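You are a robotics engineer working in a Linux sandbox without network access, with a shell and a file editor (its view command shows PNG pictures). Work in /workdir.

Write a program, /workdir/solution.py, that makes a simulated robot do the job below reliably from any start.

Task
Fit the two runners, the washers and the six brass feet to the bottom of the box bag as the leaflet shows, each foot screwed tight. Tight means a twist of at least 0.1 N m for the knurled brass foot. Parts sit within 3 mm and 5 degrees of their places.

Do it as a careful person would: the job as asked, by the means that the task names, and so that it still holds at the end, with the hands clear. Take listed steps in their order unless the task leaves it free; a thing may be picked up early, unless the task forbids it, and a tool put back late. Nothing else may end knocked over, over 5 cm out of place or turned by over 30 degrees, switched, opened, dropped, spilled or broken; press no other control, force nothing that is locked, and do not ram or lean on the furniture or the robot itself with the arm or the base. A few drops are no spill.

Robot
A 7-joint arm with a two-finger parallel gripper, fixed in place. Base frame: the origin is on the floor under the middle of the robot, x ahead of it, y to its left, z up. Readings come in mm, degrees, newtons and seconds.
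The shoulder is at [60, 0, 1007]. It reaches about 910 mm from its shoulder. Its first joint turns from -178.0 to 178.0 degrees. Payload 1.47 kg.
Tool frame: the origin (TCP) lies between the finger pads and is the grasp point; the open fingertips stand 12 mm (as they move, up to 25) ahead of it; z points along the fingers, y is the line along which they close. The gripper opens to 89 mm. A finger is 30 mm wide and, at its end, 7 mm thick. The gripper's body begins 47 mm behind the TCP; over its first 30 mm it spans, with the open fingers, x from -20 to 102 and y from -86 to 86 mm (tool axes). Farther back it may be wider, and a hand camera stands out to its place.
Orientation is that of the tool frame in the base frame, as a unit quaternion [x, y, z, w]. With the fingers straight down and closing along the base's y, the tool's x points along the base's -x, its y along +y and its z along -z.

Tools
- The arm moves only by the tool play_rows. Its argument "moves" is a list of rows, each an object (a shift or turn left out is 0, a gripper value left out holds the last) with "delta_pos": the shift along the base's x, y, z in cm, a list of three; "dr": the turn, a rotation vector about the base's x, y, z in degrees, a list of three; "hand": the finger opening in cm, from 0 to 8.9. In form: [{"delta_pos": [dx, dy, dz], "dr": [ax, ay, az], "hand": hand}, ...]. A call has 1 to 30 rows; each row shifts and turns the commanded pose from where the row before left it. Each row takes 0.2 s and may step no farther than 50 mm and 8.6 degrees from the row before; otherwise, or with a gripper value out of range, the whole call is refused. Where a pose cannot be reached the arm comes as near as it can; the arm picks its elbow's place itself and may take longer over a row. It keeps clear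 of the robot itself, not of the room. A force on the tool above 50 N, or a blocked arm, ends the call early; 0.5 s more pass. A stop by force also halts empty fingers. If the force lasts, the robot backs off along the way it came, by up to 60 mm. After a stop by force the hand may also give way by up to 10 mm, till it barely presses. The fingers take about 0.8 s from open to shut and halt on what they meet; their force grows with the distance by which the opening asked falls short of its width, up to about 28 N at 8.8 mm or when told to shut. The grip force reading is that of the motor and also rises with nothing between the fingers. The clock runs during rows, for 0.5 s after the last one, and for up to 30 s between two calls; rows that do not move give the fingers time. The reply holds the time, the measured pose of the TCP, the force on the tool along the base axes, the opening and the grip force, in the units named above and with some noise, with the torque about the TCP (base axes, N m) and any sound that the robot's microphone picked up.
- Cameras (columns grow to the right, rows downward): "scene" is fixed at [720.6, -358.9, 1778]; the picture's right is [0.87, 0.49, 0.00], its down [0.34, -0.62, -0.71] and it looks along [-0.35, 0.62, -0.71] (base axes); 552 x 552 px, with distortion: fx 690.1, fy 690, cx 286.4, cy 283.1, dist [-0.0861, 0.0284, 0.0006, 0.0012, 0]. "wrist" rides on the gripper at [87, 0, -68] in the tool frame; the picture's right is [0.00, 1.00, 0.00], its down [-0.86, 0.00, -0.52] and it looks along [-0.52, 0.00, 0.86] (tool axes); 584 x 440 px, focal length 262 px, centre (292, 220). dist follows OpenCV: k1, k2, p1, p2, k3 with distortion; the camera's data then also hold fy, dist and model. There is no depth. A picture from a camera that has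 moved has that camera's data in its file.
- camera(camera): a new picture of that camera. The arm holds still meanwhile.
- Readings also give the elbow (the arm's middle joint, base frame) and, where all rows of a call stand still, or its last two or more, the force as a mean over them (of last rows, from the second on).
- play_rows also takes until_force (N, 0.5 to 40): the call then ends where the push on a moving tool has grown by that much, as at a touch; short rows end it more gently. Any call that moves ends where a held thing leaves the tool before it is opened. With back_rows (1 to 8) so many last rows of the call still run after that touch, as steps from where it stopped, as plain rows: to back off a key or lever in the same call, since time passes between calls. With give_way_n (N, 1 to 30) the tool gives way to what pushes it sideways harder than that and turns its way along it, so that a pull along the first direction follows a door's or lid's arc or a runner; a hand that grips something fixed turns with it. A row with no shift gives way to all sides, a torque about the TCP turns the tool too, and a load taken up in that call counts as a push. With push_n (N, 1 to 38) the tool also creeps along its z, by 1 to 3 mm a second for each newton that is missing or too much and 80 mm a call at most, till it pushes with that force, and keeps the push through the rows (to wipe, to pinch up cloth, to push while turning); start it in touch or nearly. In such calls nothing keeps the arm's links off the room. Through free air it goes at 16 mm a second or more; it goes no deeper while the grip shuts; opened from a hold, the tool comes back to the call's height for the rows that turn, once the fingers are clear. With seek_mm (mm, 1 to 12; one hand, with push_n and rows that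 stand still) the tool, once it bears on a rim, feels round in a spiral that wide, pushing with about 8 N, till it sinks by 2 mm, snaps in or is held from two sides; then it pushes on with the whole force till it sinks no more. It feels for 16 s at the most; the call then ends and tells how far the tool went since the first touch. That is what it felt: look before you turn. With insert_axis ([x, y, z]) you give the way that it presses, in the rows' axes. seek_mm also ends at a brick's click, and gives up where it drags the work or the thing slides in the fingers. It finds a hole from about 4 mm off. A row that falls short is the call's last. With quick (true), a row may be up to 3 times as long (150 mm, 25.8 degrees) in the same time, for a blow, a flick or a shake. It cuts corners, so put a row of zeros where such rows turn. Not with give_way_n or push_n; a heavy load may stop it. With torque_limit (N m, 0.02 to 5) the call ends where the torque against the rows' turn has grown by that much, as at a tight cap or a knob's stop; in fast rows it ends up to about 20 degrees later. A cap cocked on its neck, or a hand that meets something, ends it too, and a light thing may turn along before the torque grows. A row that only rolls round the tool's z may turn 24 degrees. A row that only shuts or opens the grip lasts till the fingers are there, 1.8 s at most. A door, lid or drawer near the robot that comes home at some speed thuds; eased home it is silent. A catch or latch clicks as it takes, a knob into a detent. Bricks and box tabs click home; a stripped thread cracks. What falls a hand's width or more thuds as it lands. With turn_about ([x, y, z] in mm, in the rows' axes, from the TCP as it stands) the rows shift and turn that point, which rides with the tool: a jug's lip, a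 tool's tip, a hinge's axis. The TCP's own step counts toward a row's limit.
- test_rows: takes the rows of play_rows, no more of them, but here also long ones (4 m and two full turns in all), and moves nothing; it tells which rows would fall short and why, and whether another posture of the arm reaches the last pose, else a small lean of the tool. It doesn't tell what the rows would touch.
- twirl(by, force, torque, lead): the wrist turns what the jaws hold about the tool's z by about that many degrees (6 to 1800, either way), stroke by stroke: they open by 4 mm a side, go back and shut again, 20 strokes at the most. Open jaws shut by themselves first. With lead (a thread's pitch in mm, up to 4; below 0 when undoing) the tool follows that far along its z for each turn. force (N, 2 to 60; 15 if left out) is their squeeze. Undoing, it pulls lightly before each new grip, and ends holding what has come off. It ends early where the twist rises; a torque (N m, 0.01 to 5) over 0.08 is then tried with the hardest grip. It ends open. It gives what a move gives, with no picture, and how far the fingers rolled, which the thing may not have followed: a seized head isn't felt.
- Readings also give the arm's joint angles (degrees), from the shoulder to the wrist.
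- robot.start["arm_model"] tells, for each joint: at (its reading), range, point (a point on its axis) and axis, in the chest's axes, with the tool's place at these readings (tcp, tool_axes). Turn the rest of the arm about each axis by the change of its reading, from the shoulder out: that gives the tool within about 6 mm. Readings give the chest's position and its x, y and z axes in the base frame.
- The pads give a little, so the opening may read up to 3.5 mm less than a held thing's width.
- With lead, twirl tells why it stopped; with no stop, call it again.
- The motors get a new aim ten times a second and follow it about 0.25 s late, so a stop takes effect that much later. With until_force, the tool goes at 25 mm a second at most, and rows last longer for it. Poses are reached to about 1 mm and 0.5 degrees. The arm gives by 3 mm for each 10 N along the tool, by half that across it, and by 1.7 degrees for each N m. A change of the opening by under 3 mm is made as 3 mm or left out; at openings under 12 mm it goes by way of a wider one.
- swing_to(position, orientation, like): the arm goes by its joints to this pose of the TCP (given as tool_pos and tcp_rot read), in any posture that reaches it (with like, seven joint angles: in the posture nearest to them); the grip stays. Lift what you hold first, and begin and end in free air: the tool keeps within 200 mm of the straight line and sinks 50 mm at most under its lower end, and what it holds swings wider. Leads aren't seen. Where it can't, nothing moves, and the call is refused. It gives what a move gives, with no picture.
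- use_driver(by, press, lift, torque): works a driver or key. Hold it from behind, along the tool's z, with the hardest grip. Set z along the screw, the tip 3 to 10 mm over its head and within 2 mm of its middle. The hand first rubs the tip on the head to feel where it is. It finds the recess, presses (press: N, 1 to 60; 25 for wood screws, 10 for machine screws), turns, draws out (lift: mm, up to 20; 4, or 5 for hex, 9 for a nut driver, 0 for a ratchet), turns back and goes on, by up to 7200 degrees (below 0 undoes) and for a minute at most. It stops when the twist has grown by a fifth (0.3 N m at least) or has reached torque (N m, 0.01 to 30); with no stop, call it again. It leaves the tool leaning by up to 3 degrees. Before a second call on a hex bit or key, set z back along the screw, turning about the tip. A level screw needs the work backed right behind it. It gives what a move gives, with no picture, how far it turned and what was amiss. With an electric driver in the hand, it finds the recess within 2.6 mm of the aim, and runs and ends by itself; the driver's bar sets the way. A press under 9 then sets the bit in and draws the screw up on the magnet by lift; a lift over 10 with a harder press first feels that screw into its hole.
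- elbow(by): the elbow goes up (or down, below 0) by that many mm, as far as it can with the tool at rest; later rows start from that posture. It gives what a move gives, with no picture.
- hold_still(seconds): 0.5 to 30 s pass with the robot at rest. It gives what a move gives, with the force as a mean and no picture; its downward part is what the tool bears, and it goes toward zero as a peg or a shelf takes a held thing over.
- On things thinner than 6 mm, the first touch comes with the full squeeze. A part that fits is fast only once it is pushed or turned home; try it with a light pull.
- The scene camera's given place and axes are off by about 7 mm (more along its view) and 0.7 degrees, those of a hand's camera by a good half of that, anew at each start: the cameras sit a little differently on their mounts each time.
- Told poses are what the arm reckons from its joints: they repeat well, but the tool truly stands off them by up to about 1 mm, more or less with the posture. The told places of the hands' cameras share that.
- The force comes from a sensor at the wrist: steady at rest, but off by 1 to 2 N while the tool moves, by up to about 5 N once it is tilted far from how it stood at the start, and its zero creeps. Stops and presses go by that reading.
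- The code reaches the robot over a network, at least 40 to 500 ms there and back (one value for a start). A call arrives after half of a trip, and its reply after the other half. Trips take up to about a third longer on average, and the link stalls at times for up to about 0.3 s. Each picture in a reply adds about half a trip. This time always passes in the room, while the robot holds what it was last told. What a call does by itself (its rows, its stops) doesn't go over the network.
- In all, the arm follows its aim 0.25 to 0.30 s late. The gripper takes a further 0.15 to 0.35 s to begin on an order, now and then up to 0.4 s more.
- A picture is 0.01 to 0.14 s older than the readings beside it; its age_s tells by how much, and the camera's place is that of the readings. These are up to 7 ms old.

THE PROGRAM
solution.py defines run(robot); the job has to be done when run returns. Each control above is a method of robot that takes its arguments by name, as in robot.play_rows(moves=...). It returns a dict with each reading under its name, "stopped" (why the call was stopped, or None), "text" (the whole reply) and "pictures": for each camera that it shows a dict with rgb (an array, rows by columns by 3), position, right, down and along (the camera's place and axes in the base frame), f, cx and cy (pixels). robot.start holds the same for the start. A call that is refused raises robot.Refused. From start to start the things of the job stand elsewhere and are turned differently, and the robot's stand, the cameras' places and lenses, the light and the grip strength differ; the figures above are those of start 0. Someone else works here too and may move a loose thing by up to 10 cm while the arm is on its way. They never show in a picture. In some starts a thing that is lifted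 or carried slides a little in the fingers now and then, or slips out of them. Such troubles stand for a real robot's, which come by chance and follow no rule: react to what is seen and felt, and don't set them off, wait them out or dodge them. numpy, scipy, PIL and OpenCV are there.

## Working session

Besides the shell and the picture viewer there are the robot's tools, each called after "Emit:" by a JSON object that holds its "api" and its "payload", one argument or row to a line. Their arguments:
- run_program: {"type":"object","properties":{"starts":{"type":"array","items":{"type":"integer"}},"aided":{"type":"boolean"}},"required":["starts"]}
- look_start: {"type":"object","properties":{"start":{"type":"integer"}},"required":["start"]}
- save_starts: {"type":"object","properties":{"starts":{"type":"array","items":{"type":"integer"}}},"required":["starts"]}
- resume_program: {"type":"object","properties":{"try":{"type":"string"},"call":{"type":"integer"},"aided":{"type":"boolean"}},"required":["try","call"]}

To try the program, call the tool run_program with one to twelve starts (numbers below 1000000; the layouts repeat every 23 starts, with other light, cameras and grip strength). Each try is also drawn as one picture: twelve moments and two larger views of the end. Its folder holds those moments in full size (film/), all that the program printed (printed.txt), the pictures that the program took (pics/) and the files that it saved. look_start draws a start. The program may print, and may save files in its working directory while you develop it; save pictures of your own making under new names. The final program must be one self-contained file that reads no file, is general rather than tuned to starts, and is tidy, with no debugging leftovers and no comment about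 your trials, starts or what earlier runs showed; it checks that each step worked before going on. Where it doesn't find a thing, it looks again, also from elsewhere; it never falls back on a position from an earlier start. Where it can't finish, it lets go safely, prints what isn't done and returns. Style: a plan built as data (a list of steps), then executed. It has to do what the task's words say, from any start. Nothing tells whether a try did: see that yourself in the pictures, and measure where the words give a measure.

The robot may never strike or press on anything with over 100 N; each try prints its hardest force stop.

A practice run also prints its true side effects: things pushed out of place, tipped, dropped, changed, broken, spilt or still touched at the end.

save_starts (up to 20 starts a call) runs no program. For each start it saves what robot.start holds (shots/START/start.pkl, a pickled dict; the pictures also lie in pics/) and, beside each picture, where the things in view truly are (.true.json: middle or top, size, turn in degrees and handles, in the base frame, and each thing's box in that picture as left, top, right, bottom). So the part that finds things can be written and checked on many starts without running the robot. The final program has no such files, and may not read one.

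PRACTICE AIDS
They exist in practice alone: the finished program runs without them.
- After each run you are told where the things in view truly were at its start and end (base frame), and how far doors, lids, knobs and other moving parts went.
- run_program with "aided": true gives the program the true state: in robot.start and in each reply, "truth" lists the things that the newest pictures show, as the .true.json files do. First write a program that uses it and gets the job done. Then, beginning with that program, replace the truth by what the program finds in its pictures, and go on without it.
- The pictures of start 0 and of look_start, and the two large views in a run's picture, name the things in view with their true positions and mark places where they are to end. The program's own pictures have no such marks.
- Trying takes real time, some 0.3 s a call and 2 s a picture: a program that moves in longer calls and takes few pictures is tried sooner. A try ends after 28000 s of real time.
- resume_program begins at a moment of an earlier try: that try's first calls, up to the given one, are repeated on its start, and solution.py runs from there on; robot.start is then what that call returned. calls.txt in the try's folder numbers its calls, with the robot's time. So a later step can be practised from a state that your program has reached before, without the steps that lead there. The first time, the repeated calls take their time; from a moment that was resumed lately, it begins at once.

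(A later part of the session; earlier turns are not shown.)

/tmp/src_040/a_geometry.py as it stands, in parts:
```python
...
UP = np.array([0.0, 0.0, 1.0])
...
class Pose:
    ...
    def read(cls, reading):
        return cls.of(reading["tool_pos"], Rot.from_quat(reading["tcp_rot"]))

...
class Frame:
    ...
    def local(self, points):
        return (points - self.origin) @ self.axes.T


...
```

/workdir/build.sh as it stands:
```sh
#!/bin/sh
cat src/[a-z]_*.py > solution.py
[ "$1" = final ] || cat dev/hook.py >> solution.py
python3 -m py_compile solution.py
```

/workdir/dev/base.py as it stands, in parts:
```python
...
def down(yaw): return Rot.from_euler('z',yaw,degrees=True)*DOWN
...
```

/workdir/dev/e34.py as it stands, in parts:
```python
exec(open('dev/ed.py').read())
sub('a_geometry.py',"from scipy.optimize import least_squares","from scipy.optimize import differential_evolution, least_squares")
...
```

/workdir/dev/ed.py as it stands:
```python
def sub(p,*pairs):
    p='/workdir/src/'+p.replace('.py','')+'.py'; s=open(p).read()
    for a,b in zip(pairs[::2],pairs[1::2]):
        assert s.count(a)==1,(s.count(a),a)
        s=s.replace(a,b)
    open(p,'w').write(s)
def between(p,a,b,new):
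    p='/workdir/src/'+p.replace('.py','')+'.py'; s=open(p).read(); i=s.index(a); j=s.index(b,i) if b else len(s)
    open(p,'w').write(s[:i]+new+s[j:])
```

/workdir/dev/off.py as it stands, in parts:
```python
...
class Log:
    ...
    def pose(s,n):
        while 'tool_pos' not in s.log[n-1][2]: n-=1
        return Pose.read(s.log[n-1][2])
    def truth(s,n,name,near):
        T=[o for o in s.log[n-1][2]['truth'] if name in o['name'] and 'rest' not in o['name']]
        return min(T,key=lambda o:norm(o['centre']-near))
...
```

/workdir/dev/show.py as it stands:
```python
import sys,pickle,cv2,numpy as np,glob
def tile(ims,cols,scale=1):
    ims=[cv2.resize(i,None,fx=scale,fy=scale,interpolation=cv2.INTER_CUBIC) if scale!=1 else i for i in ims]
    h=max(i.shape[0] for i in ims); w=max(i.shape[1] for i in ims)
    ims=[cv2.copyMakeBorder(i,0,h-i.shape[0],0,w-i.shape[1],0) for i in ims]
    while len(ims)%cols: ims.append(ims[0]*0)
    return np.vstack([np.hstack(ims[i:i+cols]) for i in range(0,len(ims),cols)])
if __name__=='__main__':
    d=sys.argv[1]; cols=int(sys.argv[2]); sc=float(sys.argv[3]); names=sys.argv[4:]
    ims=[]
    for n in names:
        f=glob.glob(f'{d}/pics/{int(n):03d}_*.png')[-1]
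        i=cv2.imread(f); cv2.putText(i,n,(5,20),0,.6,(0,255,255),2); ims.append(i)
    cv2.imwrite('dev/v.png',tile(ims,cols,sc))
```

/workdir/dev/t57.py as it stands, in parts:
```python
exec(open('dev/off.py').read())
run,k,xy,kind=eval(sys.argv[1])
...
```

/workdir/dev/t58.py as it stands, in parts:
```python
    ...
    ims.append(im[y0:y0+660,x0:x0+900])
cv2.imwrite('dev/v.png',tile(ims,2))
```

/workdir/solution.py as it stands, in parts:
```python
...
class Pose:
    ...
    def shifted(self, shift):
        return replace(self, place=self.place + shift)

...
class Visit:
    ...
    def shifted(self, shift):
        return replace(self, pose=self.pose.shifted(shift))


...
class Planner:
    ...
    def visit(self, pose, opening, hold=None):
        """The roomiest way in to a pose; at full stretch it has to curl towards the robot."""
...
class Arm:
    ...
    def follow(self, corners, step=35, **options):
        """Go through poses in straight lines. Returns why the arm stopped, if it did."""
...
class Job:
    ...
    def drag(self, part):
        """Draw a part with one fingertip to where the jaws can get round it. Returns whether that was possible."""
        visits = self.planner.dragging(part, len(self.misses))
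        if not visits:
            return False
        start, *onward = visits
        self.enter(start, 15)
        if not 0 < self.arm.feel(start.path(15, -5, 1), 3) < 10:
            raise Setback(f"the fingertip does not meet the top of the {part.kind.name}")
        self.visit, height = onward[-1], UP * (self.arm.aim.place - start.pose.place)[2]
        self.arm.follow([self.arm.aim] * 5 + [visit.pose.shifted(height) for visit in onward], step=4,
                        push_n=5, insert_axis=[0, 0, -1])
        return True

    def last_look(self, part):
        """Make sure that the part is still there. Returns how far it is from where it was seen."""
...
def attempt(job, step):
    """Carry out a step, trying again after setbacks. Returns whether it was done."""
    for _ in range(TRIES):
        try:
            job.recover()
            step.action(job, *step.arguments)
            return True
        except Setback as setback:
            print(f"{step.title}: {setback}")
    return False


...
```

```bash
cd /workdir; grep -A12 "148 the stud" runs/041_start73/trace.txt | cut -c1-135 | tail -11; python3 - <<'EOF'
exec(open('dev/off.py').read())
ims=[]
for run,ns in (('041_start73',(136,140,144,148)),('041_start74',(209,213))):
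    L=Log(run)
    for n in ns:
        im=np.ascontiguousarray(L.log[n-1][2]['picture']['rgb'][...,::-1]); im=cv2.resize(im[170:300,222:362],None,fx=2.8,fy=2.8,interpolation=cv2.INTER_CUBIC)
        cv2.putText(im,str(n),(5,20),0,.6,(0,255,255),2); ims.append(im)
        o=L.truth(n,'washer',L.pose(n).place-20*UP); print(run,n,L.frame.local(np.array(o['centre'])),o['tilt'],L.frame.local(L.pose(n).place))
cv2.imwrite('dev/v.png',tile(ims,3))
EOF
```

```text
    152 sight_hold washer shift [-0.4  0.1  0.2] tilt 2.8 err 0.71 true-est [1.4 0.1 1.5] tilt 3
    152 bag_shift stud shift [1.  0.6 0. ] tilt 0.0 err 0.61 
  154 play_rows t286 [692.9 -10.1 900.2] F [-1.2 -0.1  3.3] g 21.8 J [-0. 31. -1.  1. 58. -1.] stopped in row 15: the force on the tool
  155 play_rows t289 [692.3 -10.4 899.5] F [-2.  -0.3  5.4] g 21.8 J [-0. 31. -1.  1. 58. -1.] None []
    depth washer 5.5 lean 4.7
    159 confirm washer shift [0.7 0.1 0. ] tilt 0.0 err 0.15 true-est [ 0.1  0.8 -1.8] tilt 0
# 160 put on the near left washer
  165 elbow t302 [ 562.4 -168.5  831. ] F [-0.2  0.5  0.1] g 35.9 J [ -46.   20.   21.   41.   36. -105.] None []
    166 locate washer [ 667.6 -112.3  758.7] shift [-0.6 -0.2 -0.7] tilt 0 true-est [-1.   0.5 -0. ] tilt 0
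    grasp [  13.  -186.7  758. ] yaw -45 p 0 r 0 o 36 room 12 slack 107 [ 0.   0.  19.9] lean 0
    169 last_look washer shift [-0.7  0.9  0. ] tilt 0.0 err 0.13 true-est [-0.3 -0.4 -0. ] tilt 0
041_start73 136 [ 37.8 -85.1 908. ] 0 [ 37.6 -85.  926.9]
041_start73 140 [ 39.8 -84.1 883. ] 6 [ 39.  -84.6 901.3]
041_start73 144 [ 38.8 -84.1 909. ] 4 [ 37.1 -84.8 926.8]
041_start73 148 [ 38.8 -85.1 883. ] 7 [ 38.  -85.3 900.7]
041_start74 209 [-37.3  -0.2 907. ] 0 [-37.8  -0.4 926.4]
041_start74 213 [-35.9   1.2 882. ] 8 [-36.4   0.3 901.1]
```

View /workdir/dev/v.png

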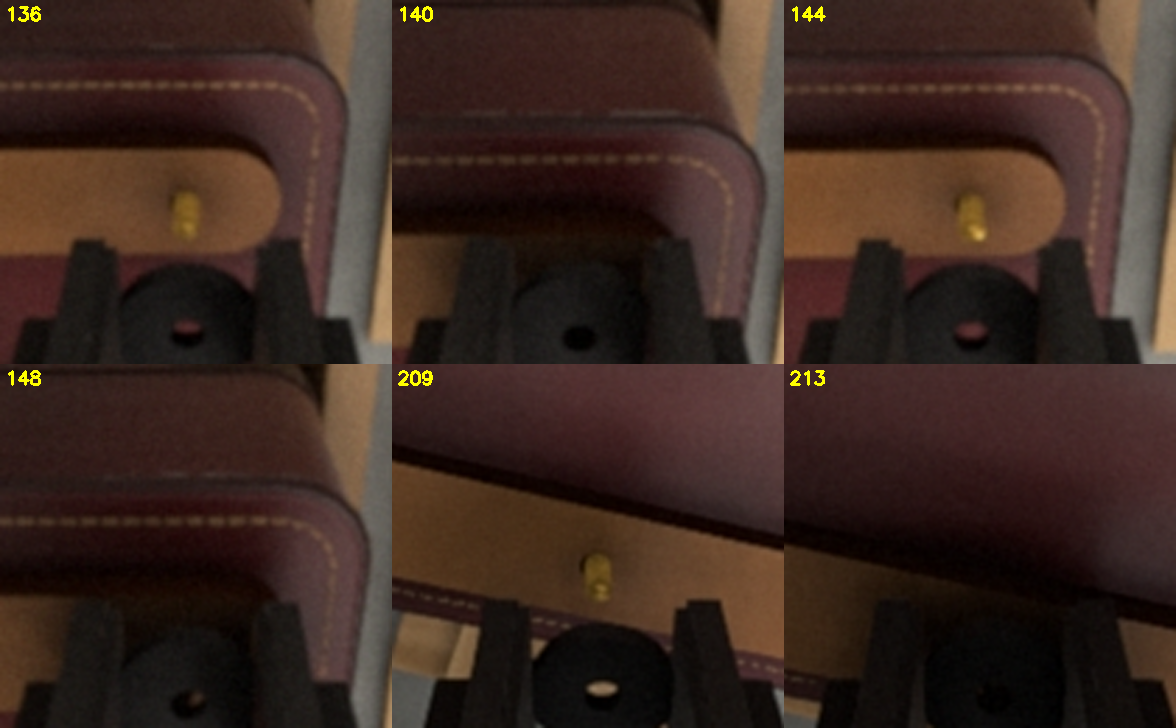

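```bash
cd /workdir; python3 - <<'EOF'
import glob,re,collections
import numpy as np
rows=[]
for f in sorted(glob.glob('runs/03[678]*/trace.txt')+glob.glob('runs/041*/trace.txt')):
    T=open(f).read().split('\n')
    for i,l in enumerate(T):
        if l.startswith('    depth washer'):
            pr=[x for x in T[:i] if 'play_rows' in x and ' g ' in x]
            g=float(re.search(r' g ([\d.]+)',pr[-1]).group(1))
            rows.append((f[5:-10],float(l.split()[2]),g,'!!' in T[i-1]))
d=np.array([r[1] for r in rows]); g=np.array([r[2] for r in rows]); bad=np.array([r[3] for r in rows])
print(len(rows),bad.sum(),np.histogram(d,[0,3,4,5,6,7,8,9,10,11,12,20]))
for lo,hi in ((20,22.5),(22.5,23),(23,23.4),(23.4,23.8),(23.8,25)):
    m=(g>=lo)&(g<hi); print(lo,hi,m.sum(),d[m].mean().round(1) if m.any() else '',(d[m]<5).sum(),bad[m].sum())
print([r for r in rows if r[1]<5.5 or r[3]])
EOF
```

```text
286 4 (array([  2,   1,   2,   1,  15, 120, 106,  34,   3,   2,   0]), array([ 0,  3,  4,  5,  6,  7,  8,  9, 10, 11, 12, 20]))
20 22.5 47 7.9 1 1
22.5 23 52 8.0 1 1
23 23.4 49 8.1 0 0
23.4 23.8 42 7.7 2 1
23.8 25 96 8.1 1 1
[('036_start42', 8.1, 24.0, True), ('036_start45', 4.9, 23.7, False), ('041_start73', 3.7, 22.6, True), ('041_start73', 4.2, 21.8, True), ('041_start74', 2.9, 23.9, False), ('041_start74', 2.8, 23.7, True)]
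```

```bash
cd /workdir; cat > /tmp/e1.py <<'EOF'
exec(open('dev/ed.py').read())
sub('f_job',
'''                        push_n=5, insert_axis=[0, 0, -1])
        return True
''','''                        push_n=5, insert_axis=[0, 0, -1])
        self.arm.follow([self.arm.aim.shifted(10 * self.visit.way)])
        return True
''',
'''    """Carry out a step, trying again after setbacks. Returns whether it was done."""''',
'''    """Carry out a step, trying again after setbacks and fits that break down. Returns whether it was done."""''',
'''        except Setback as setback:
''','''        except (Setback, ValueError) as setback:
''')
EOF
python3 /tmp/e1.py; ./build.sh final; python3 -m pyflakes solution.py 2>&1 | head; awk 'length>115{print FILENAME": "FNR": "length}' solution.py; python3 - <<'EOF'
import ast,re,collections
s=open('/workdir/solution.py').read(); t=ast.parse(s)
words=collections.Counter(re.findall(r'\w+',s))
names=set()
for n in ast.walk(t):
    if isinstance(n,(ast.FunctionDef,ast.ClassDef)): names.add(n.name)
    if isinstance(n,ast.Name) and isinstance(n.ctx,ast.Store): names.add(n.id)
    if isinstance(n,ast.Attribute) and isinstance(n.ctx,ast.Store): names.add(n.attr)
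    if isinstance(n,ast.alias): names.add(n.asname or n.name)
    if isinstance(n,ast.arg): names.add(n.arg)
print([n for n in names if words[n]<2])
print(len(s.split('\n')), repr(s[-120:]))
EOF
grep -n "truth\|open(\|pickle\|start [0-9]\|trial\|debug" solution.py; grep -n -B3 -A1 "^# -----" solution.py | grep -v "^--" | head -50
```

```text
python3.13: No module named pyflakes
solution.py: 1047: 116
solution.py: 1161: 117
solution.py: 1454: 118
solution.py: 1532: 116
['run']
1782 '     plan.append(last)\n    print("Not done: " + "; ".join(step.title for step in plan) if plan else "The job is done.")\n'
596:        trial = moved(by)
597:        misses = [edges.misses(trial.place + trial.turn.apply(points)) for edges, points in seen]
78-    """The robot has turned a call down, and nothing has moved."""
79-
80-
81:# ---------------------------------------------------------------------------------------------
82-# Geometry
197-        return np.hypot(*over) <= radius
198-
199-
200:# ---------------------------------------------------------------------------------------------
201-# The parts
292-        return Part(self.kind, pose.world(self.middle), pose.turn * level.turn.inv())
293-
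294-
295:# ---------------------------------------------------------------------------------------------
296-# Pictures
655-    return resting
656-
657-
658:# ---------------------------------------------------------------------------------------------
659-# Obstacles
888-        return np.vstack([pose.world(finger), rest - 4 * UP])
889-
890-
891:# ---------------------------------------------------------------------------------------------
892-# Planning
1216-        return best[1]
1217-
1218-
1219:# ---------------------------------------------------------------------------------------------
1220-# The arm
1316-        return self.call("camera", camera=camera)["pictures"][camera]
1317-
1318-
1319:# ---------------------------------------------------------------------------------------------
1320-# The job
```

Emit:
{"api": "run_program", "payload": {
  "starts": [83,84,85,86,87,88,89,90,91,92,93,94],
  "aided": false
}}

```text
start 83: the program ran to its end; ended at 1883 s after 476 calls; force stops 0; side effects: none; picture: runs/042_start83/film.png
truly, at the start (base frame, mm): tan leather runner middle [308.0, 358.0, 759.0], turned -47.0 degrees; tan leather runner middle [350.0, 396.0, 759.0], turned -47.0 degrees; black washer middle [212.0, 575.0, 758.0], turned -45.0 degrees; black washer middle [255.0, 617.0, 758.0], turned -45.0 degrees; black washer middle [297.0, 660.0, 758.0], turned -45.0 degrees; black washer middle [473.0, 304.0, 758.0], turned -45.0 degrees; black washer middle [515.0, 346.0, 758.0], turned -45.0 degrees; black washer middle [558.0, 388.0, 758.0], turned -45.0 degrees; knurled brass foot middle [121.0, 642.0, 747.0], turned -25.0 degrees; knurled brass foot middle [193.0, 706.0, 747.0], turned 67.0 degrees; knurled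 brass foot middle [147.0, 518.0, 747.0], turned -95.0 degrees; knurled brass foot middle [627.0, 446.0, 747.0], turned 111.0 degrees; knurled brass foot middle [465.0, 191.0, 747.0], turned 164.0 degrees; fittings board middle [236.0, 637.0, 751.0], turned -45.0 degrees
truly, at the end (base frame, mm): tan leather runner middle [435.0, 540.0, 867.0], turned -45.0 degrees; tan leather runner middle [383.0, 488.0, 867.0], turned -45.0 degrees; black washer middle [496.0, 480.0, 873.0], turned -66.0 degrees; black washer middle [382.0, 488.0, 873.0], turned -122.0 degrees; black washer middle [443.0, 428.0, 873.0], turned -91.0 degrees; black washer middle [435.0, 541.0, 873.0], turned -8.0 degrees; black washer middle [375.0, 601.0, 873.0], turned -9.0 degrees; black washer middle [323.0, 549.0, 873.0], turned -44.0 degrees; knurled brass foot middle [443.0, 428.0, 882.0], turned -107.0 degrees; knurled brass foot middle [435.0, 540.0, 882.0], turned 168.0 degrees; knurled brass foot middle [323.0, 548.0, 882.0], turned -128.0 degrees; knurled brass foot middle [383.0, 488.0, 882.0], turned 91.0 degrees; knurled brass foot middle [375.0, 600.0, 882.0], turned -167.0 degrees; knurled brass foot middle [495.0, 480.0, 882.0], turned -68.0 degrees; runner rest middle [329.0, 377.0, 747.0], turned -47.0 degrees; upturned box bag middle [407.0, 512.0, 816.0], turned -45.0 degrees
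lay the near runner: the arm was stopped: stopped in row 6: the held thing left the tool; the commanded pose is now the measured one
screw on the near right foot: the arm was stopped: stopped in row 5: the held thing left the tool; the commanded pose is now the measured one
The job is done.

start 84: the program ran to its end; ended at 2004 s after 525 calls; force stops 0; side effects: none; picture: runs/042_start84/film.png
truly, at the start (base frame, mm): tan leather runner middle [251.0, 420.0, 759.0], turned -50.0 degrees; tan leather runner middle [294.0, 456.0, 759.0], turned -50.0 degrees; black washer middle [137.0, 622.0, 758.0], turned -44.0 degrees; black washer middle [179.0, 666.0, 758.0], turned -44.0 degrees; black washer middle [220.0, 709.0, 758.0], turned -44.0 degrees; black washer middle [403.0, 238.0, 758.0], turned -14.0 degrees; black washer middle [418.0, 296.0, 758.0], turned -14.0 degrees; black washer middle [432.0, 354.0, 758.0], turned -14.0 degrees; knurled brass foot middle [175.0, 553.0, 747.0], turned -75.0 degrees; knurled brass foot middle [41.0, 571.0, 747.0], turned 54.0 degrees; knurled brass foot middle [331.0, 789.0, 747.0], turned 162.0 degrees; knurled brass foot middle [215.0, 378.0, 747.0], turned 53.0 degrees; runner rest middle [273.0, 438.0, 747.0], turned -50.0 degrees; upturned box bag middle [372.0, 549.0, 816.0], turned -45.0 degrees; fittings board middle [159.0, 684.0, 751.0], turned -44.0 degrees
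truly, at the end (base frame, mm): tan leather runner middle [401.0, 576.0, 867.0], turned -45.0 degrees; tan leather runner middle [348.0, 524.0, 867.0], turned -45.0 degrees; black washer middle [348.0, 524.0, 873.0], turned -52.0 degrees; black washer middle [340.0, 636.0, 873.0], turned -56.0 degrees; black washer middle [408.0, 464.0, 873.0], turned 38.0 degrees; black washer middle [400.0, 576.0, 873.0], turned -6.0 degrees; black washer middle [460.0, 516.0, 873.0], turned -26.0 degrees; knurled brass foot middle [400.0, 576.0, 882.0], turned -26.0 degrees; knurled brass foot middle [348.0, 523.0, 882.0], turned -125.0 degrees; knurled brass foot middle [408.0, 463.0, 882.0], turned 44.0 degrees; knurled brass foot middle [460.0, 516.0, 882.0], turned 85.0 degrees; knurled brass foot middle [340.0, 636.0, 882.0], turned 28.0 degrees; runner rest middle [273.0, 438.0, 747.0], turned -50.0 degrees; upturned box bag middle [372.0, 548.0, 816.0], turned -45.0 degrees; fittings board middle [444.0, 289.0, 751.0], turned -14.0 degrees; red tint bottle middle [515.0, 170.0, 782.0], turned -49.0 degrees
screw on the far left foot: the foot has moved
screw on the far left foot: the arm was stopped: stopped in row 5: the held thing left the tool; the commanded pose is now the measured one
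screw on the far middle foot: the arm was stopped: stopped in row 5: the held thing left the tool; the commanded pose is now the measured one
The job is done.

start 85: the program ran to its end; ended at 2054 s after 568 calls; force stops 0; side effects: none; picture: runs/042_start85/film.png
truly, at the start (base frame, mm): tan leather runner middle [136.0, 384.0, 759.0], turned -45.0 degrees; tan leather runner middle [176.0, 424.0, 759.0], turned -45.0 degrees; black washer middle [45.0, 571.0, 758.0], turned -30.0 degrees; black washer middle [75.0, 623.0, 758.0], turned -30.0 degrees; black washer middle [104.0, 676.0, 758.0], turned -30.0 degrees; black washer middle [332.0, 303.0, 758.0], turned -45.0 degrees; black washer middle [374.0, 346.0, 758.0], turned -45.0 degrees; black washer middle [416.0, 388.0, 758.0], turned -45.0 degrees; knurled brass foot middle [217.0, 711.0, 747.0], turned -106.0 degrees; knurled brass foot middle [24.0, 481.0, 747.0], turned -1.0 degrees; knurled brass foot middle [199.0, 800.0, 747.0], turned 57.0 degrees; knurled brass foot middle [89.0, 373.0, 747.0], turned 154.0 degrees; knurled brass foot middle [402.0, 232.0, 747.0], turned 152.0 degrees; knurled brass foot middle [257.0, 288.0, 747.0], turned 20.0 degrees; upturned box bag middle [266.0, 514.0, 816.0], turned -45.0 degrees; fittings board middle [393.0, 327.0, 751.0], turned -45.0 degrees
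truly, at the end (base frame, mm): tan leather runner middle [294.0, 540.0, 867.0], turned -45.0 degrees; tan leather runner middle [242.0, 489.0, 867.0], turned -45.0 degrees; black washer middle [354.0, 480.0, 873.0], turned -54.0 degrees; black washer middle [234.0, 600.0, 873.0], turned -41.0 degrees; black washer middle [294.0, 540.0, 873.0], turned -56.0 degrees; black washer middle [181.0, 548.0, 873.0], turned -12.0 degrees; black washer middle [302.0, 429.0, 873.0], turned -31.0 degrees; black washer middle [242.0, 489.0, 873.0], turned 18.0 degrees; knurled brass foot middle [294.0, 540.0, 882.0], turned -88.0 degrees; knurled brass foot middle [182.0, 548.0, 882.0], turned 32.0 degrees; knurled brass foot middle [234.0, 600.0, 882.0], turned 175.0 degrees; knurled brass foot middle [302.0, 428.0, 882.0], turned -35.0 degrees; knurled brass foot middle [242.0, 488.0, 882.0], turned 28.0 degrees; upturned box bag middle [266.0, 512.0, 816.0], turned -45.0 degrees; runner rest middle [156.0, 404.0, 747.0], turned -45.0 degrees; fittings board middle [393.0, 327.0, 751.0], turned -45.0 degrees
screw on the far left foot: the fingers met something 9 mm above the foot
screw on the far middle foot: the arm was stopped: stopped in row 5: the held thing left the tool; the commanded pose is now the measured one
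screw on the far middle foot: the arm was stopped: stopped in row 4: the held thing left the tool; the commanded pose is now the measured one
screw on the far middle foot: the foot has slid in the jaws
The job is done.

start 86: the program ran to its end; ended at 2036 s after 532 calls; force stops 0; side effects: none; picture: runs/042_start86/film.png
truly, at the start (base frame, mm): tan leather runner middle [294.0, 373.0, 759.0], turned -49.0 degrees; tan leather runner middle [336.0, 410.0, 759.0], turned -49.0 degrees; black washer middle [223.0, 573.0, 758.0], turned -29.0 degrees; black washer middle [252.0, 626.0, 758.0], turned -29.0 degrees; black washer middle [281.0, 678.0, 758.0], turned -29.0 degrees; black washer middle [462.0, 250.0, 758.0], turned -47.0 degrees; black washer middle [506.0, 291.0, 758.0], turned -47.0 degrees; black washer middle [550.0, 332.0, 758.0], turned -47.0 degrees; knurled brass foot middle [189.0, 495.0, 747.0], turned 5.0 degrees; knurled brass foot middle [269.0, 779.0, 747.0], turned -105.0 degrees; knurled brass foot middle [482.0, 599.0, 747.0], turned -102.0 degrees; knurled brass foot middle [437.0, 314.0, 747.0], turned 152.0 degrees; knurled brass foot middle [517.0, 159.0, 747.0], turned 30.0 degrees; knurled brass foot middle [626.0, 301.0, 750.0], turned 144.0 degrees; upturned box bag middle [407.0, 514.0, 816.0], turned -45.0 degrees; runner rest middle [315.0, 392.0, 747.0], turned -49.0 degrees
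truly, at the end (base frame, mm): tan leather runner middle [435.0, 541.0, 867.0], turned -45.0 degrees; tan leather runner middle [383.0, 488.0, 867.0], turned -45.0 degrees; black washer middle [323.0, 547.0, 873.0], turned -80.0 degrees; black washer middle [383.0, 488.0, 873.0], turned -48.0 degrees; black washer middle [495.0, 480.0, 873.0], turned -67.0 degrees; black washer middle [435.0, 540.0, 873.0], turned -3.0 degrees; black washer middle [375.0, 600.0, 873.0], turned -14.0 degrees; black washer middle [443.0, 428.0, 873.0], turned -24.0 degrees; knurled brass foot middle [435.0, 540.0, 882.0], turned -9.0 degrees; knurled brass foot middle [323.0, 548.0, 882.0], turned -126.0 degrees; knurled brass foot middle [495.0, 480.0, 882.0], turned -147.0 degrees; knurled brass foot middle [375.0, 600.0, 882.0], turned 156.0 degrees; knurled brass foot middle [383.0, 488.0, 882.0], turned 48.0 degrees; knurled brass foot middle [443.0, 428.0, 882.0], turned 73.0 degrees; runner rest middle [315.0, 392.0, 747.0], turned -49.0 degrees; upturned box bag middle [407.0, 512.0, 816.0], turned -45.0 degrees
screw on the far middle foot: the foot has moved
screw on the far middle foot: the foot does not go on its stud
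The job is done.

start 87: the program ran to its end; ended at 1826 s after 475 calls; force stops 0; side effects: none; picture: runs/042_start87/film.png
truly, at the start (base frame, mm): tan leather runner middle [222.0, 351.0, 759.0], turned -43.0 degrees; tan leather runner middle [260.0, 392.0, 759.0], turned -43.0 degrees; black washer middle [109.0, 555.0, 758.0], turned -49.0 degrees; black washer middle [155.0, 594.0, 758.0], turned -49.0 degrees; black washer middle [200.0, 633.0, 758.0], turned -49.0 degrees; black washer middle [394.0, 321.0, 758.0], turned -46.0 degrees; black washer middle [438.0, 362.0, 758.0], turned -46.0 degrees; black washer middle [481.0, 404.0, 758.0], turned -46.0 degrees; knurled brass foot middle [19.0, 532.0, 747.0], turned 90.0 degrees; knurled brass foot middle [229.0, 744.0, 747.0], turned 99.0 degrees; knurled brass foot middle [333.0, 701.0, 747.0], turned 102.0 degrees; knurled brass foot middle [416.0, 210.0, 747.0], turned -132.0 degrees; knurled brass foot middle [312.0, 244.0, 747.0], turned 164.0 degrees; knurled brass foot middle [550.0, 495.0, 747.0], turned 46.0 degrees; red tint bottle middle [479.0, 135.0, 782.0], turned -49.0 degrees; black tint bottle middle [535.0, 190.0, 782.0], turned -25.0 degrees
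truly, at the end (base frame, mm): tan leather runner middle [364.0, 541.0, 867.0], turned -45.0 degrees; tan leather runner middle [312.0, 488.0, 867.0], turned -45.0 degrees; black washer middle [305.0, 601.0, 873.0], turned -67.0 degrees; black washer middle [425.0, 481.0, 873.0], turned -83.0 degrees; black washer middle [372.0, 428.0, 873.0], turned -99.0 degrees; black washer middle [253.0, 548.0, 873.0], turned -17.0 degrees; black washer middle [313.0, 488.0, 873.0], turned 12.0 degrees; black washer middle [365.0, 540.0, 873.0], turned 12.0 degrees; knurled brass foot middle [312.0, 488.0, 882.0], turned 18.0 degrees; knurled brass foot middle [252.0, 548.0, 882.0], turned 85.0 degrees; knurled brass foot middle [425.0, 480.0, 882.0], turned 70.0 degrees; knurled brass foot middle [372.0, 428.0, 882.0], turned -107.0 degrees; knurled brass foot middle [305.0, 600.0, 882.0], turned -166.0 degrees; knurled brass foot middle [365.0, 540.0, 882.0], turned 52.0 degrees; runner rest middle [241.0, 371.0, 747.0], turned -43.0 degrees; upturned box bag middle [337.0, 512.0, 816.0], turned -45.0 degrees
screw on the far middle foot: the arm was stopped: stopped in row 5: the held thing left the tool; the commanded pose is now the measured one
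screw on the far right foot: the foot has moved
The job is done.

start 88: the program ran to its end; ended at 2002 s after 493 calls; force stops 0; side effects: none; picture: runs/042_start88/film.png
truly, at the start (base frame, mm): tan leather runner middle [153.0, 347.0, 759.0], turned -53.0 degrees; tan leather runner middle [198.0, 381.0, 759.0], turned -53.0 degrees; black washer middle [12.0, 515.0, 758.0], turned -40.0 degrees; black washer middle [51.0, 561.0, 758.0], turned -40.0 degrees; black washer middle [89.0, 607.0, 758.0], turned -40.0 degrees; black washer middle [312.0, 250.0, 758.0], turned -43.0 degrees; black washer middle [352.0, 295.0, 758.0], turned -43.0 degrees; black washer middle [393.0, 339.0, 758.0], turned -43.0 degrees; knurled brass foot middle [201.0, 709.0, 747.0], turned 84.0 degrees; knurled brass foot middle [94.0, 728.0, 747.0], turned -79.0 degrees; knurled brass foot middle [321.0, 624.0, 747.0], turned -115.0 degrees; knurled brass foot middle [575.0, 387.0, 747.0], turned 132.0 degrees; knurled brass foot middle [282.0, 192.0, 747.0], turned -120.0 degrees; knurled brass foot middle [520.0, 378.0, 747.0], turned -17.0 degrees
truly, at the end (base frame, mm): tan leather runner middle [294.0, 540.0, 867.0], turned -45.0 degrees; tan leather runner middle [242.0, 488.0, 867.0], turned -45.0 degrees; black washer middle [242.0, 488.0, 873.0], turned -54.0 degrees; black washer middle [295.0, 540.0, 873.0], turned -53.0 degrees; black washer middle [182.0, 548.0, 873.0], turned -52.0 degrees; black washer middle [354.0, 480.0, 873.0], turned -29.0 degrees; black washer middle [234.0, 600.0, 873.0], turned -8.0 degrees; black washer middle [302.0, 428.0, 873.0], turned -5.0 degrees; knurled brass foot middle [294.0, 540.0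, 882.0], turned 17.0 degrees; knurled brass foot middle [354.0, 480.0, 882.0], turned -39.0 degrees; knurled brass foot middle [302.0, 428.0, 882.0], turned -118.0 degrees; knurled brass foot middle [234.0, 600.0, 882.0], turned 173.0 degrees; knurled brass foot middle [242.0, 488.0, 882.0], turned 161.0 degrees; knurled brass foot middle [182.0, 548.0, 882.0], turned -7.0 degrees; upturned box bag middle [266.0, 512.0, 816.0], turned -45.0 degrees; runner rest middle [164.0, 363.0, 747.0], turned -63.0 degrees
screw on the near left foot: the arm was stopped: stopped in row 6: the held thing left the tool; the commanded pose is now the measured one
screw on the near middle foot: the arm was stopped: stopped in row 4: the held thing left the tool; the commanded pose is now the measured one
The job is done.

start 89: the program ran to its end; ended at 1935 s after 433 calls; force stops 0; side effects: none; picture: runs/042_start89/film.png
truly, at the start (base frame, mm): tan leather runner middle [179.0, 319.0, 759.0], turned -48.0 degrees; tan leather runner middle [221.0, 356.0, 759.0], turned -48.0 degrees; black washer middle [114.0, 601.0, 758.0], turned -49.0 degrees; black washer middle [159.0, 641.0, 758.0], turned -49.0 degrees; black washer middle [205.0, 680.0, 758.0], turned -49.0 degrees; black washer middle [414.0, 311.0, 758.0], turned -44.0 degrees; black washer middle [456.0, 355.0, 758.0], turned -44.0 degrees; black washer middle [497.0, 398.0, 758.0], turned -44.0 degrees; knurled brass foot middle [80.0, 435.0, 747.0], turned -5.0 degrees; knurled brass foot middle [160.0, 721.0, 755.0], turned -93.0 degrees; knurled brass foot middle [125.0, 523.0, 747.0], turned 76.0 degrees; knurled brass foot middle [573.0, 306.0, 747.0], turned -175.0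 degrees; knurled brass foot middle [428.0, 230.0, 747.0], turned 99.0 degrees; knurled brass foot middle [351.0, 292.0, 747.0], turned -76.0 degrees; black tint bottle middle [500.0, 155.0, 782.0], turned -25.0 degrees; red tint bottle middle [444.0, 99.0, 782.0], turned -49.0 degrees
truly, at the end (base frame, mm): tan leather runner middle [329.0, 504.0, 867.0], turned -45.0 degrees; tan leather runner middle [277.0, 452.0, 867.0], turned -45.0 degrees; black washer middle [217.0, 513.0, 873.0], turned -46.0 degrees; black washer middle [329.0, 505.0, 873.0], turned -58.0 degrees; black washer middle [269.0, 565.0, 873.0], turned -13.0 degrees; black washer middle [338.0, 393.0, 873.0], turned -27.0 degrees; black washer middle [277.0, 453.0, 873.0], turned -16.0 degrees; knurled brass foot middle [329.0, 505.0, 882.0], turned -36.0 degrees; knurled brass foot middle [277.0, 453.0, 882.0], turned -53.0 degrees; knurled brass foot middle [337.0, 393.0, 882.0], turned -111.0 degrees; knurled brass foot middle [217.0, 513.0, 882.0], turned -87.0 degrees; knurled brass foot middle [269.0, 565.0, 882.0], turned -63.0 degrees; upturned box bag middle [301.0, 477.0, 816.0], turned -45.0 degrees; runner rest middle [200.0, 337.0, 747.0], turned -48.0 degrees; fittings board middle [475.0, 336.0, 751.0], turned -44.0 degrees; red tint bottle middle [444.0, 99.0, 782.0], turned -49.0 degrees
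The job is done.

start 90: the program ran to its end; ended at 1885 s after 402 calls; force stops 0; side effects: none; picture: runs/042_start90/film.png
truly, at the start (base frame, mm): tan leather runner middle [212.0, 368.0, 759.0], turned -55.0 degrees; tan leather runner middle [258.0, 400.0, 759.0], turned -55.0 degrees; black washer middle [162.0, 544.0, 758.0], turned -45.0 degrees; black washer middle [204.0, 586.0, 758.0], turned -45.0 degrees; black washer middle [247.0, 629.0, 758.0], turned -45.0 degrees; black washer middle [397.0, 231.0, 758.0], turned -44.0 degrees; black washer middle [438.0, 275.0, 758.0], turned -44.0 degrees; black washer middle [480.0, 318.0, 758.0], turned -44.0 degrees; knurled brass foot middle [327.0, 664.0, 747.0], turned 168.0 degrees; knurled brass foot middle [294.0, 695.0, 747.0], turned 15.0 degrees; knurled brass foot middle [83.0, 457.0, 747.0], turned 154.0 degrees; knurled brass foot middle [345.0, 290.0, 747.0], turned -92.0 degrees; knurled brass foot middle [575.0, 346.0, 747.0], turned -128.0 degrees; knurled brass foot middle [591.0, 269.0, 747.0], turned 130.0 degrees; runner rest middle [235.0, 384.0, 747.0], turned -55.0 degrees; fittings board middle [185.0, 605.0, 751.0], turned -45.0 degrees
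truly, at the end (base frame, mm): tan leather runner middle [401.0, 505.0, 867.0], turned -45.0 degrees; tan leather runner middle [348.0, 452.0, 867.0], turned -45.0 degrees; black washer middle [400.0, 506.0, 873.0], turned -51.0 degrees; black washer middle [288.0, 513.0, 873.0], turned -49.0 degrees; black washer middle [408.0, 393.0, 873.0], turned -70.0 degrees; black washer middle [348.0, 453.0, 873.0], turned -9.0 degrees; black washer middle [339.0, 565.0, 873.0], turned -10.0 degrees; knurled brass foot middle [460.0, 445.0, 882.0], turned 73.0 degrees; knurled brass foot middle [288.0, 513.0, 882.0], turned -159.0 degrees; knurled brass foot middle [400.0, 505.0, 882.0], turned 130.0 degrees; knurled brass foot middle [340.0, 565.0, 882.0], turned -73.0 degrees; knurled brass foot middle [348.0, 453.0, 882.0], turned -151.0 degrees; knurled brass foot middle [408.0, 393.0, 882.0], turned 161.0 degrees; upturned box bag middle [372.0, 477.0, 816.0], turned -45.0 degrees; runner rest middle [235.0, 384.0, 747.0], turned -55.0 degrees; fittings board middle [458.0, 256.0, 751.0], turned -43.0 degrees
screw on the far right foot: the foot does not go on its stud
The job is done.

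start 91: the program ran to its end; ended at 1794 s after 450 calls; force stops 0; side effects: none; picture: runs/042_start91/film.png
truly, at the start (base frame, mm): tan leather runner middle [323.0, 125.0, 759.0], turned -92.0 degrees; tan leather runner middle [379.0, 123.0, 759.0], turned -92.0 degrees; black washer middle [399.0, 270.0, 758.0], turned -90.0 degrees; black washer middle [459.0, 270.0, 758.0], turned -90.0 degrees; black washer middle [519.0, 270.0, 758.0], turned -90.0 degrees; black washer middle [426.0, -97.0, 758.0], turned -93.0 degrees; black washer middle [486.0, -100.0, 758.0], turned -93.0 degrees; black washer middle [546.0, -104.0, 758.0], turned -93.0 degrees; knurled brass foot middle [454.0, 327.0, 755.0], turned 16.0 degrees; knurled brass foot middle [664.0, 345.0, 747.0], turned -115.0 degrees; knurled brass foot middle [340.0, 264.0, 747.0], turned 56.0 degrees; knurled brass foot middle [343.0, -66.0, 747.0], turned -110.0 degrees; knurled brass foot middle [333.0, -143.0, 747.0], turned 148.0 degrees; knurled brass foot middle [385.0, -215.0, 747.0], turned 130.0 degrees; runner rest middle [351.0, 124.0, 747.0], turned -92.0 degrees; fittings board middle [459.0, 297.0, 751.0], turned -90.0 degrees
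truly, at the end (base frame, mm): tan leather runner middle [540.0, 73.0, 867.0], turned -90.0 degrees; tan leather runner middle [466.0, 74.0, 867.0], turned -90.0 degrees; black washer middle [540.0, -11.0, 873.0], turned -135.0 degrees; black washer middle [466.0, 74.0, 873.0], turned -95.0 degrees; black washer middle [540.0, 73.0, 873.0], turned -102.0 degrees; black washer middle [540.0, 158.0, 873.0], turned -8.0 degrees; black washer middle [467.0, -11.0, 873.0], turned -45.0 degrees; black washer middle [467.0, 159.0, 873.0], turned -34.0 degrees; knurled brass foot middle [540.0, -11.0, 882.0], turned -35.0 degrees; knurled brass foot middle [540.0, 74.0, 882.0], turned -133.0 degrees; knurled brass foot middle [466.0, 74.0, 882.0], turned -37.0 degrees; knurled brass foot middle [540.0, 159.0, 882.0], turned -86.0 degrees; knurled brass foot middle [466.0, 159.0, 882.0], turned 154.0 degrees; knurled brass foot middle [466.0, -11.0, 882.0], turned 111.0 degrees; upturned box bag middle [500.0, 74.0, 816.0], turned -90.0 degrees; runner rest middle [351.0, 124.0, 747.0], turned -92.0 degrees
The job is done.

start 92: the program ran to its end; ended at 1863 s after 426 calls; force stops 0; side effects: none; picture: runs/042_start92/film.png
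truly, at the start (base frame, mm): tan leather runner middle [234.0, 350.0, 759.0], turned -49.0 degrees; tan leather runner middle [276.0, 386.0, 759.0], turned -49.0 degrees; black washer middle [168.0, 590.0, 758.0], turned -45.0 degrees; black washer middle [211.0, 632.0, 758.0], turned -45.0 degrees; black washer middle [253.0, 674.0, 758.0], turned -45.0 degrees; black washer middle [438.0, 268.0, 758.0], turned -45.0 degrees; black washer middle [480.0, 311.0, 758.0], turned -45.0 degrees; black washer middle [522.0, 353.0, 758.0], turned -45.0 degrees; knurled brass foot middle [186.0, 521.0, 747.0], turned -140.0 degrees; knurled brass foot middle [120.0, 494.0, 747.0], turned 46.0 degrees; knurled brass foot middle [287.0, 628.0, 747.0], turned -131.0 degrees; knurled brass foot middle [621.0, 399.0, 747.0], turned -124.0 degrees; knurled brass foot middle [548.0, 487.0, 747.0], turned -13.0 degrees; knurled brass foot middle [536.0, 429.0, 747.0], turned -77.0 degrees; red tint bottle middle [515.0, 99.0, 782.0], turned -49.0 degrees; black tint bottle middle [571.0, 155.0, 782.0], turned -25.0 degrees
truly, at the end (base frame, mm): tan leather runner middle [399.0, 506.0, 867.0], turned -45.0 degrees; tan leather runner middle [347.0, 454.0, 867.0], turned -45.0 degrees; black washer middle [459.0, 446.0, 873.0], turned -72.0 degrees; black washer middle [287.0, 514.0, 873.0], turned -48.0 degrees; black washer middle [339.0, 566.0, 873.0], turned -58.0 degrees; black washer middle [347.0, 454.0, 873.0], turned -11.0 degrees; black washer middle [400.0, 506.0, 873.0], turned -9.0 degrees; knurled brass foot middle [459.0, 446.0, 882.0], turned 127.0 degrees; knurled brass foot middle [347.0, 453.0, 882.0], turned -23.0 degrees; knurled brass foot middle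 [407.0, 393.0, 882.0], turned 97.0 degrees; knurled brass foot middle [339.0, 566.0, 882.0], turned -103.0 degrees; knurled brass foot middle [287.0, 513.0, 882.0], turned -62.0 degrees; knurled brass foot middle [399.0, 506.0, 882.0], turned 26.0 degrees; upturned box bag middle [371.0, 478.0, 816.0], turned -45.0 degrees; runner rest middle [255.0, 368.0, 747.0], turned -49.0 degrees; fittings board middle [499.0, 292.0, 751.0], turned -45.0 degrees
The job is done.

start 93: the program ran to its end; ended at 1759 s after 406 calls; force stops 0; side effects: none; picture: runs/042_start93/film.png
truly, at the start (base frame, mm): tan leather runner middle [333.0, 173.0, 759.0], turned -89.0 degrees; tan leather runner middle [389.0, 173.0, 759.0], turned -89.0 degrees; black washer middle [449.0, 370.0, 758.0], turned -90.0 degrees; black washer middle [509.0, 370.0, 758.0], turned -90.0 degrees; black washer middle [569.0, 370.0, 758.0], turned -90.0 degrees; black washer middle [380.0, -7.0, 758.0], turned -89.0 degrees; black washer middle [440.0, -6.0, 758.0], turned -89.0 degrees; black washer middle [500.0, -5.0, 758.0], turned -89.0 degrees; knurled brass foot middle [366.0, 354.0, 747.0], turned 28.0 degrees; knurled brass foot middle [634.0, 346.0, 747.0], turned 32.0 degrees; knurled brass foot middle [489.0, 484.0, 747.0], turned 42.0 degrees; knurled brass foot middle [698.0, 152.0, 747.0], turned 97.0 degrees; knurled brass foot middle [608.0, -109.0, 747.0], turned 39.0 degrees; upturned box bag middle [551.0, 175.0, 816.0], turned -90.0 degrees; runner rest middle [361.0, 173.0, 747.0], turned -89.0 degrees; fittings board middle [440.0, -33.0, 751.0], turned -89.0 degrees
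truly, at the end (base frame, mm): tan leather runner middle [589.0, 174.0, 867.0], turned -90.0 degrees; tan leather runner middle [516.0, 174.0, 867.0], turned -90.0 degrees; black washer middle [590.0, 174.0, 873.0], turned -104.0 degrees; black washer middle [590.0, 259.0, 873.0], turned -105.0 degrees; black washer middle [516.0, 259.0, 873.0], turned -85.0 degrees; black washer middle [590.0, 89.0, 873.0], turned -72.0 degrees; black washer middle [516.0, 89.0, 873.0], turned -75.0 degrees; black washer middle [516.0, 174.0, 873.0], turned -40.0 degrees; knurled brass foot middle [516.0, 259.0, 882.0], turned -28.0 degrees; knurled brass foot middle [516.0, 174.0, 882.0], turned 118.0 degrees; knurled brass foot middle [590.0, 174.0, 882.0], turned 65.0 degrees; knurled brass foot middle [590.0, 259.0, 882.0], turned -141.0 degrees; knurled brass foot middle [516.0, 89.0, 882.0], turned 57.0 degrees; upturned box bag middle [550.0, 174.0, 816.0], turned -90.0 degrees; runner rest middle [361.0, 173.0, 747.0], turned -89.0 degrees; fittings board middle [440.0, -33.0, 751.0], turned -89.0 degrees
The job is done.

start 94: the program ran to its end; ended at 1879 s after 413 calls; force stops 0; side effects: none; picture: runs/042_start94/film.png
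truly, at the start (base frame, mm): tan leather runner middle [453.0, 206.0, 759.0], turned -103.0 degrees; tan leather runner middle [507.0, 193.0, 759.0], turned -103.0 degrees; black washer middle [526.0, 369.0, 758.0], turned -80.0 degrees; black washer middle [585.0, 379.0, 758.0], turned -80.0 degrees; black washer middle [644.0, 390.0, 758.0], turned -80.0 degrees; black washer middle [549.0, -20.0, 758.0], turned -90.0 degrees; black washer middle [609.0, -20.0, 758.0], turned -90.0 degrees; black washer middle [669.0, -20.0, 758.0], turned -90.0 degrees; knurled brass foot middle [702.0, 400.0, 747.0], turned 27.0 degrees; knurled brass foot middle [793.0, 361.0, 747.0], turned 52.0 degrees; knurled brass foot middle [481.0, -102.0, 747.0], turned -20.0 degrees; knurled brass foot middle [533.0, 52.0, 747.0], turned -130.0 degrees; knurled brass foot middle [550.0, -134.0, 747.0], turned -46.0 degrees; red tint bottle middle [484.0, -194.0, 782.0], turned -94.0 degrees; black tint bottle middle [563.0, -194.0, 782.0], turned -70.0 degrees; fittings board middle [609.0, -47.0, 751.0], turned -90.0 degrees
truly, at the end (base frame, mm): tan leather runner middle [690.0, 174.0, 867.0], turned -90.0 degrees; tan leather runner middle [617.0, 175.0, 867.0], turned -90.0 degrees; black washer middle [690.0, 89.0, 873.0], turned -100.0 degrees; black washer middle [690.0, 173.0, 873.0], turned -101.0 degrees; black washer middle [691.0, 259.0, 873.0], turned -97.0 degrees; black washer middle [617.0, 259.0, 873.0], turned -61.0 degrees; black washer middle [616.0, 174.0, 873.0], turned -75.0 degrees; knurled brass foot middle [616.0, 259.0, 882.0], turned 39.0 degrees; knurled brass foot middle [616.0, 174.0, 882.0], turned -136.0 degrees; knurled brass foot middle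 [690.0, 174.0, 882.0], turned 29.0 degrees; knurled brass foot middle [690.0, 259.0, 882.0], turned -100.0 degrees; knurled brass foot middle [690.0, 89.0, 882.0], turned 73.0 degrees; runner rest middle [480.0, 200.0, 747.0], turned -103.0 degrees; upturned box bag middle [650.0, 174.0, 816.0], turned -90.0 degrees; fittings board middle [609.0, -47.0, 751.0], turned -90.0 degrees; red tint bottle middle [484.0, -194.0, 782.0], turned -94.0 degrees
The job is done.
```

```bash
cd /workdir; ls; ls runs | tail -20; ls runs/042_start84 runs/042_start84/film; wc -l solution.py; md5sum solution.py
```

```text
__pycache__
build.sh
dev
pics
runs
shots
solution.py
src
start0
041_start74
041_start75
041_start76
041_start77
041_start78
041_start79
041_start80
041_start82
042_start83
042_start84
042_start85
042_start86
042_start87
042_start88
042_start89
042_start90
042_start91
042_start92
042_start93
042_start94
runs/042_start84:
calls.txt
film
film.png
pics
printed.txt
solution.py

runs/042_start84/film:
00_0s.png
01_31s.png
02_93s.png
03_155s.png
04_247s.png
05_341s.png
06_533s.png
07_833s.png
08_1081s.png
09_1349s.png
10_1706s.png
11_2004s.png
1781 solution.py
ada1f4b282a50d357799e48f3700e966  solution.py
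```

View /workdir/runs/042_start84/film.png

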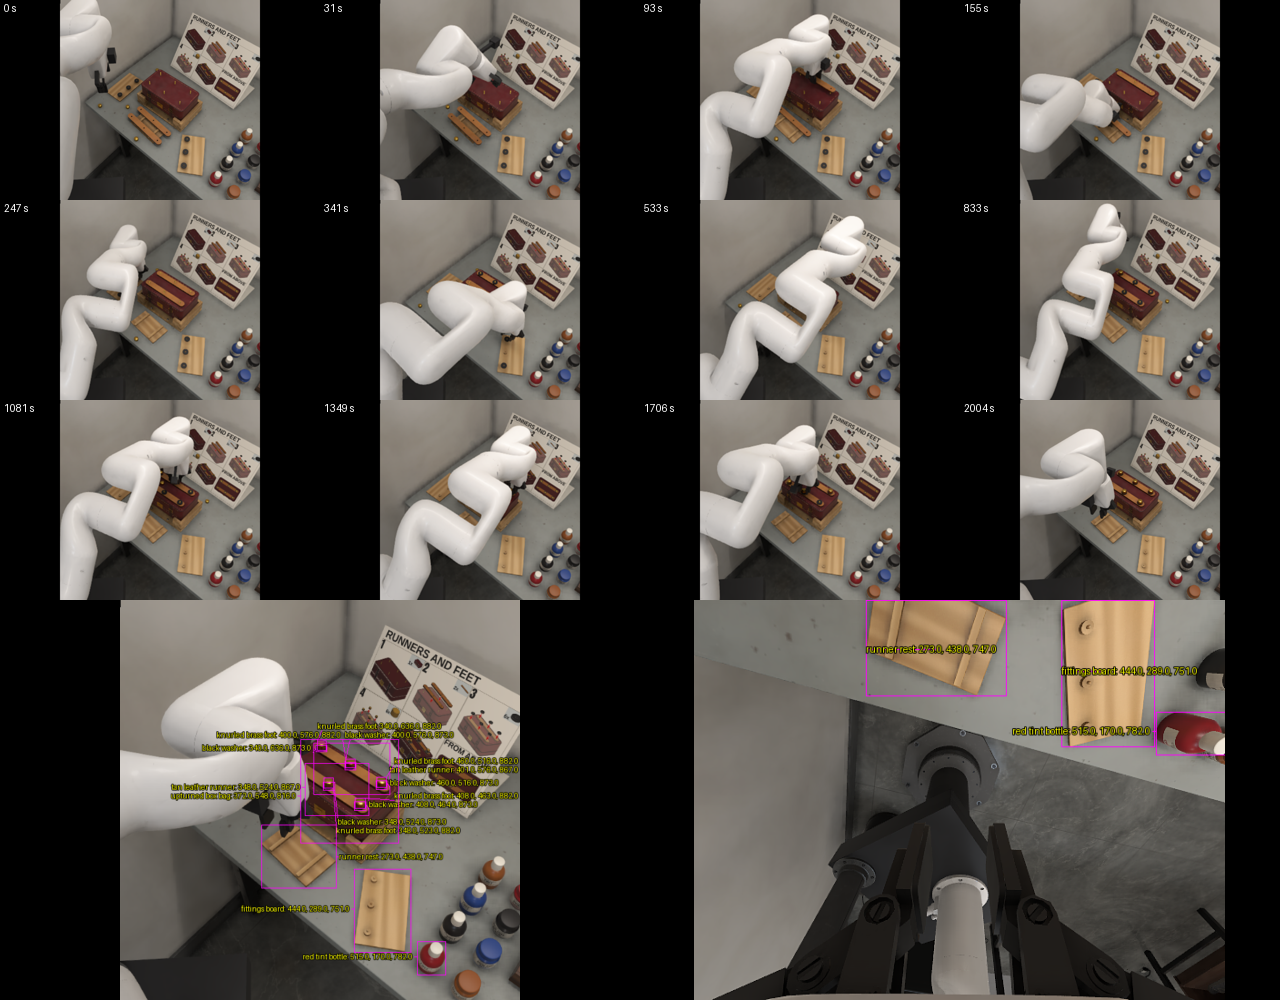

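```bash
cd /workdir; for s in 84 85 89 90 92 93 94; do echo == $s; ls runs/042_start$s/pics | grep png | tail -6 | tr '\n' ' '; echo; tail -5 runs/042_start$s/printed.txt; cmp solution.py runs/042_start$s/solution.py; done
```

```text
== 84
556_wrist.png 560_wrist.png 562_wrist.png 567_wrist.png 573_wrist.png 582_wrist.png 
screw on the far left foot: the foot has moved
screw on the far left foot: the arm was stopped: stopped in row 5: the held thing left the tool; the commanded pose is now the measured one
screw on the far middle foot: the arm was stopped: stopped in row 5: the held thing left the tool; the commanded pose is now the measured one
The job is done.
== 85
599_wrist.png 604_wrist.png 607_wrist.png 612_wrist.png 619_wrist.png 628_wrist.png 
screw on the far left foot: the fingers met something 9 mm above the foot
screw on the far middle foot: the arm was stopped: stopped in row 5: the held thing left the tool; the commanded pose is now the measured one
screw on the far middle foot: the arm was stopped: stopped in row 4: the held thing left the tool; the commanded pose is now the measured one
screw on the far middle foot: the foot has slid in the jaws
The job is done.
== 89
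454_wrist.png 465_wrist.png 468_wrist.png 472_wrist.png 479_wrist.png 489_wrist.png 
The job is done.
== 90
435_wrist.png 440_wrist.png 442_wrist.png 445_wrist.png 452_wrist.png 462_wrist.png 
screw on the far right foot: the foot does not go on its stud
The job is done.
== 92
451_wrist.png 462_wrist.png 464_wrist.png 467_wrist.png 473_wrist.png 483_wrist.png 
The job is done.
== 93
435_wrist.png 439_wrist.png 441_wrist.png 445_wrist.png 451_wrist.png 461_wrist.png 
The job is done.
== 94
439_wrist.png 450_wrist.png 452_wrist.png 455_wrist.png 461_wrist.png 471_wrist.png 
The job is done.
```

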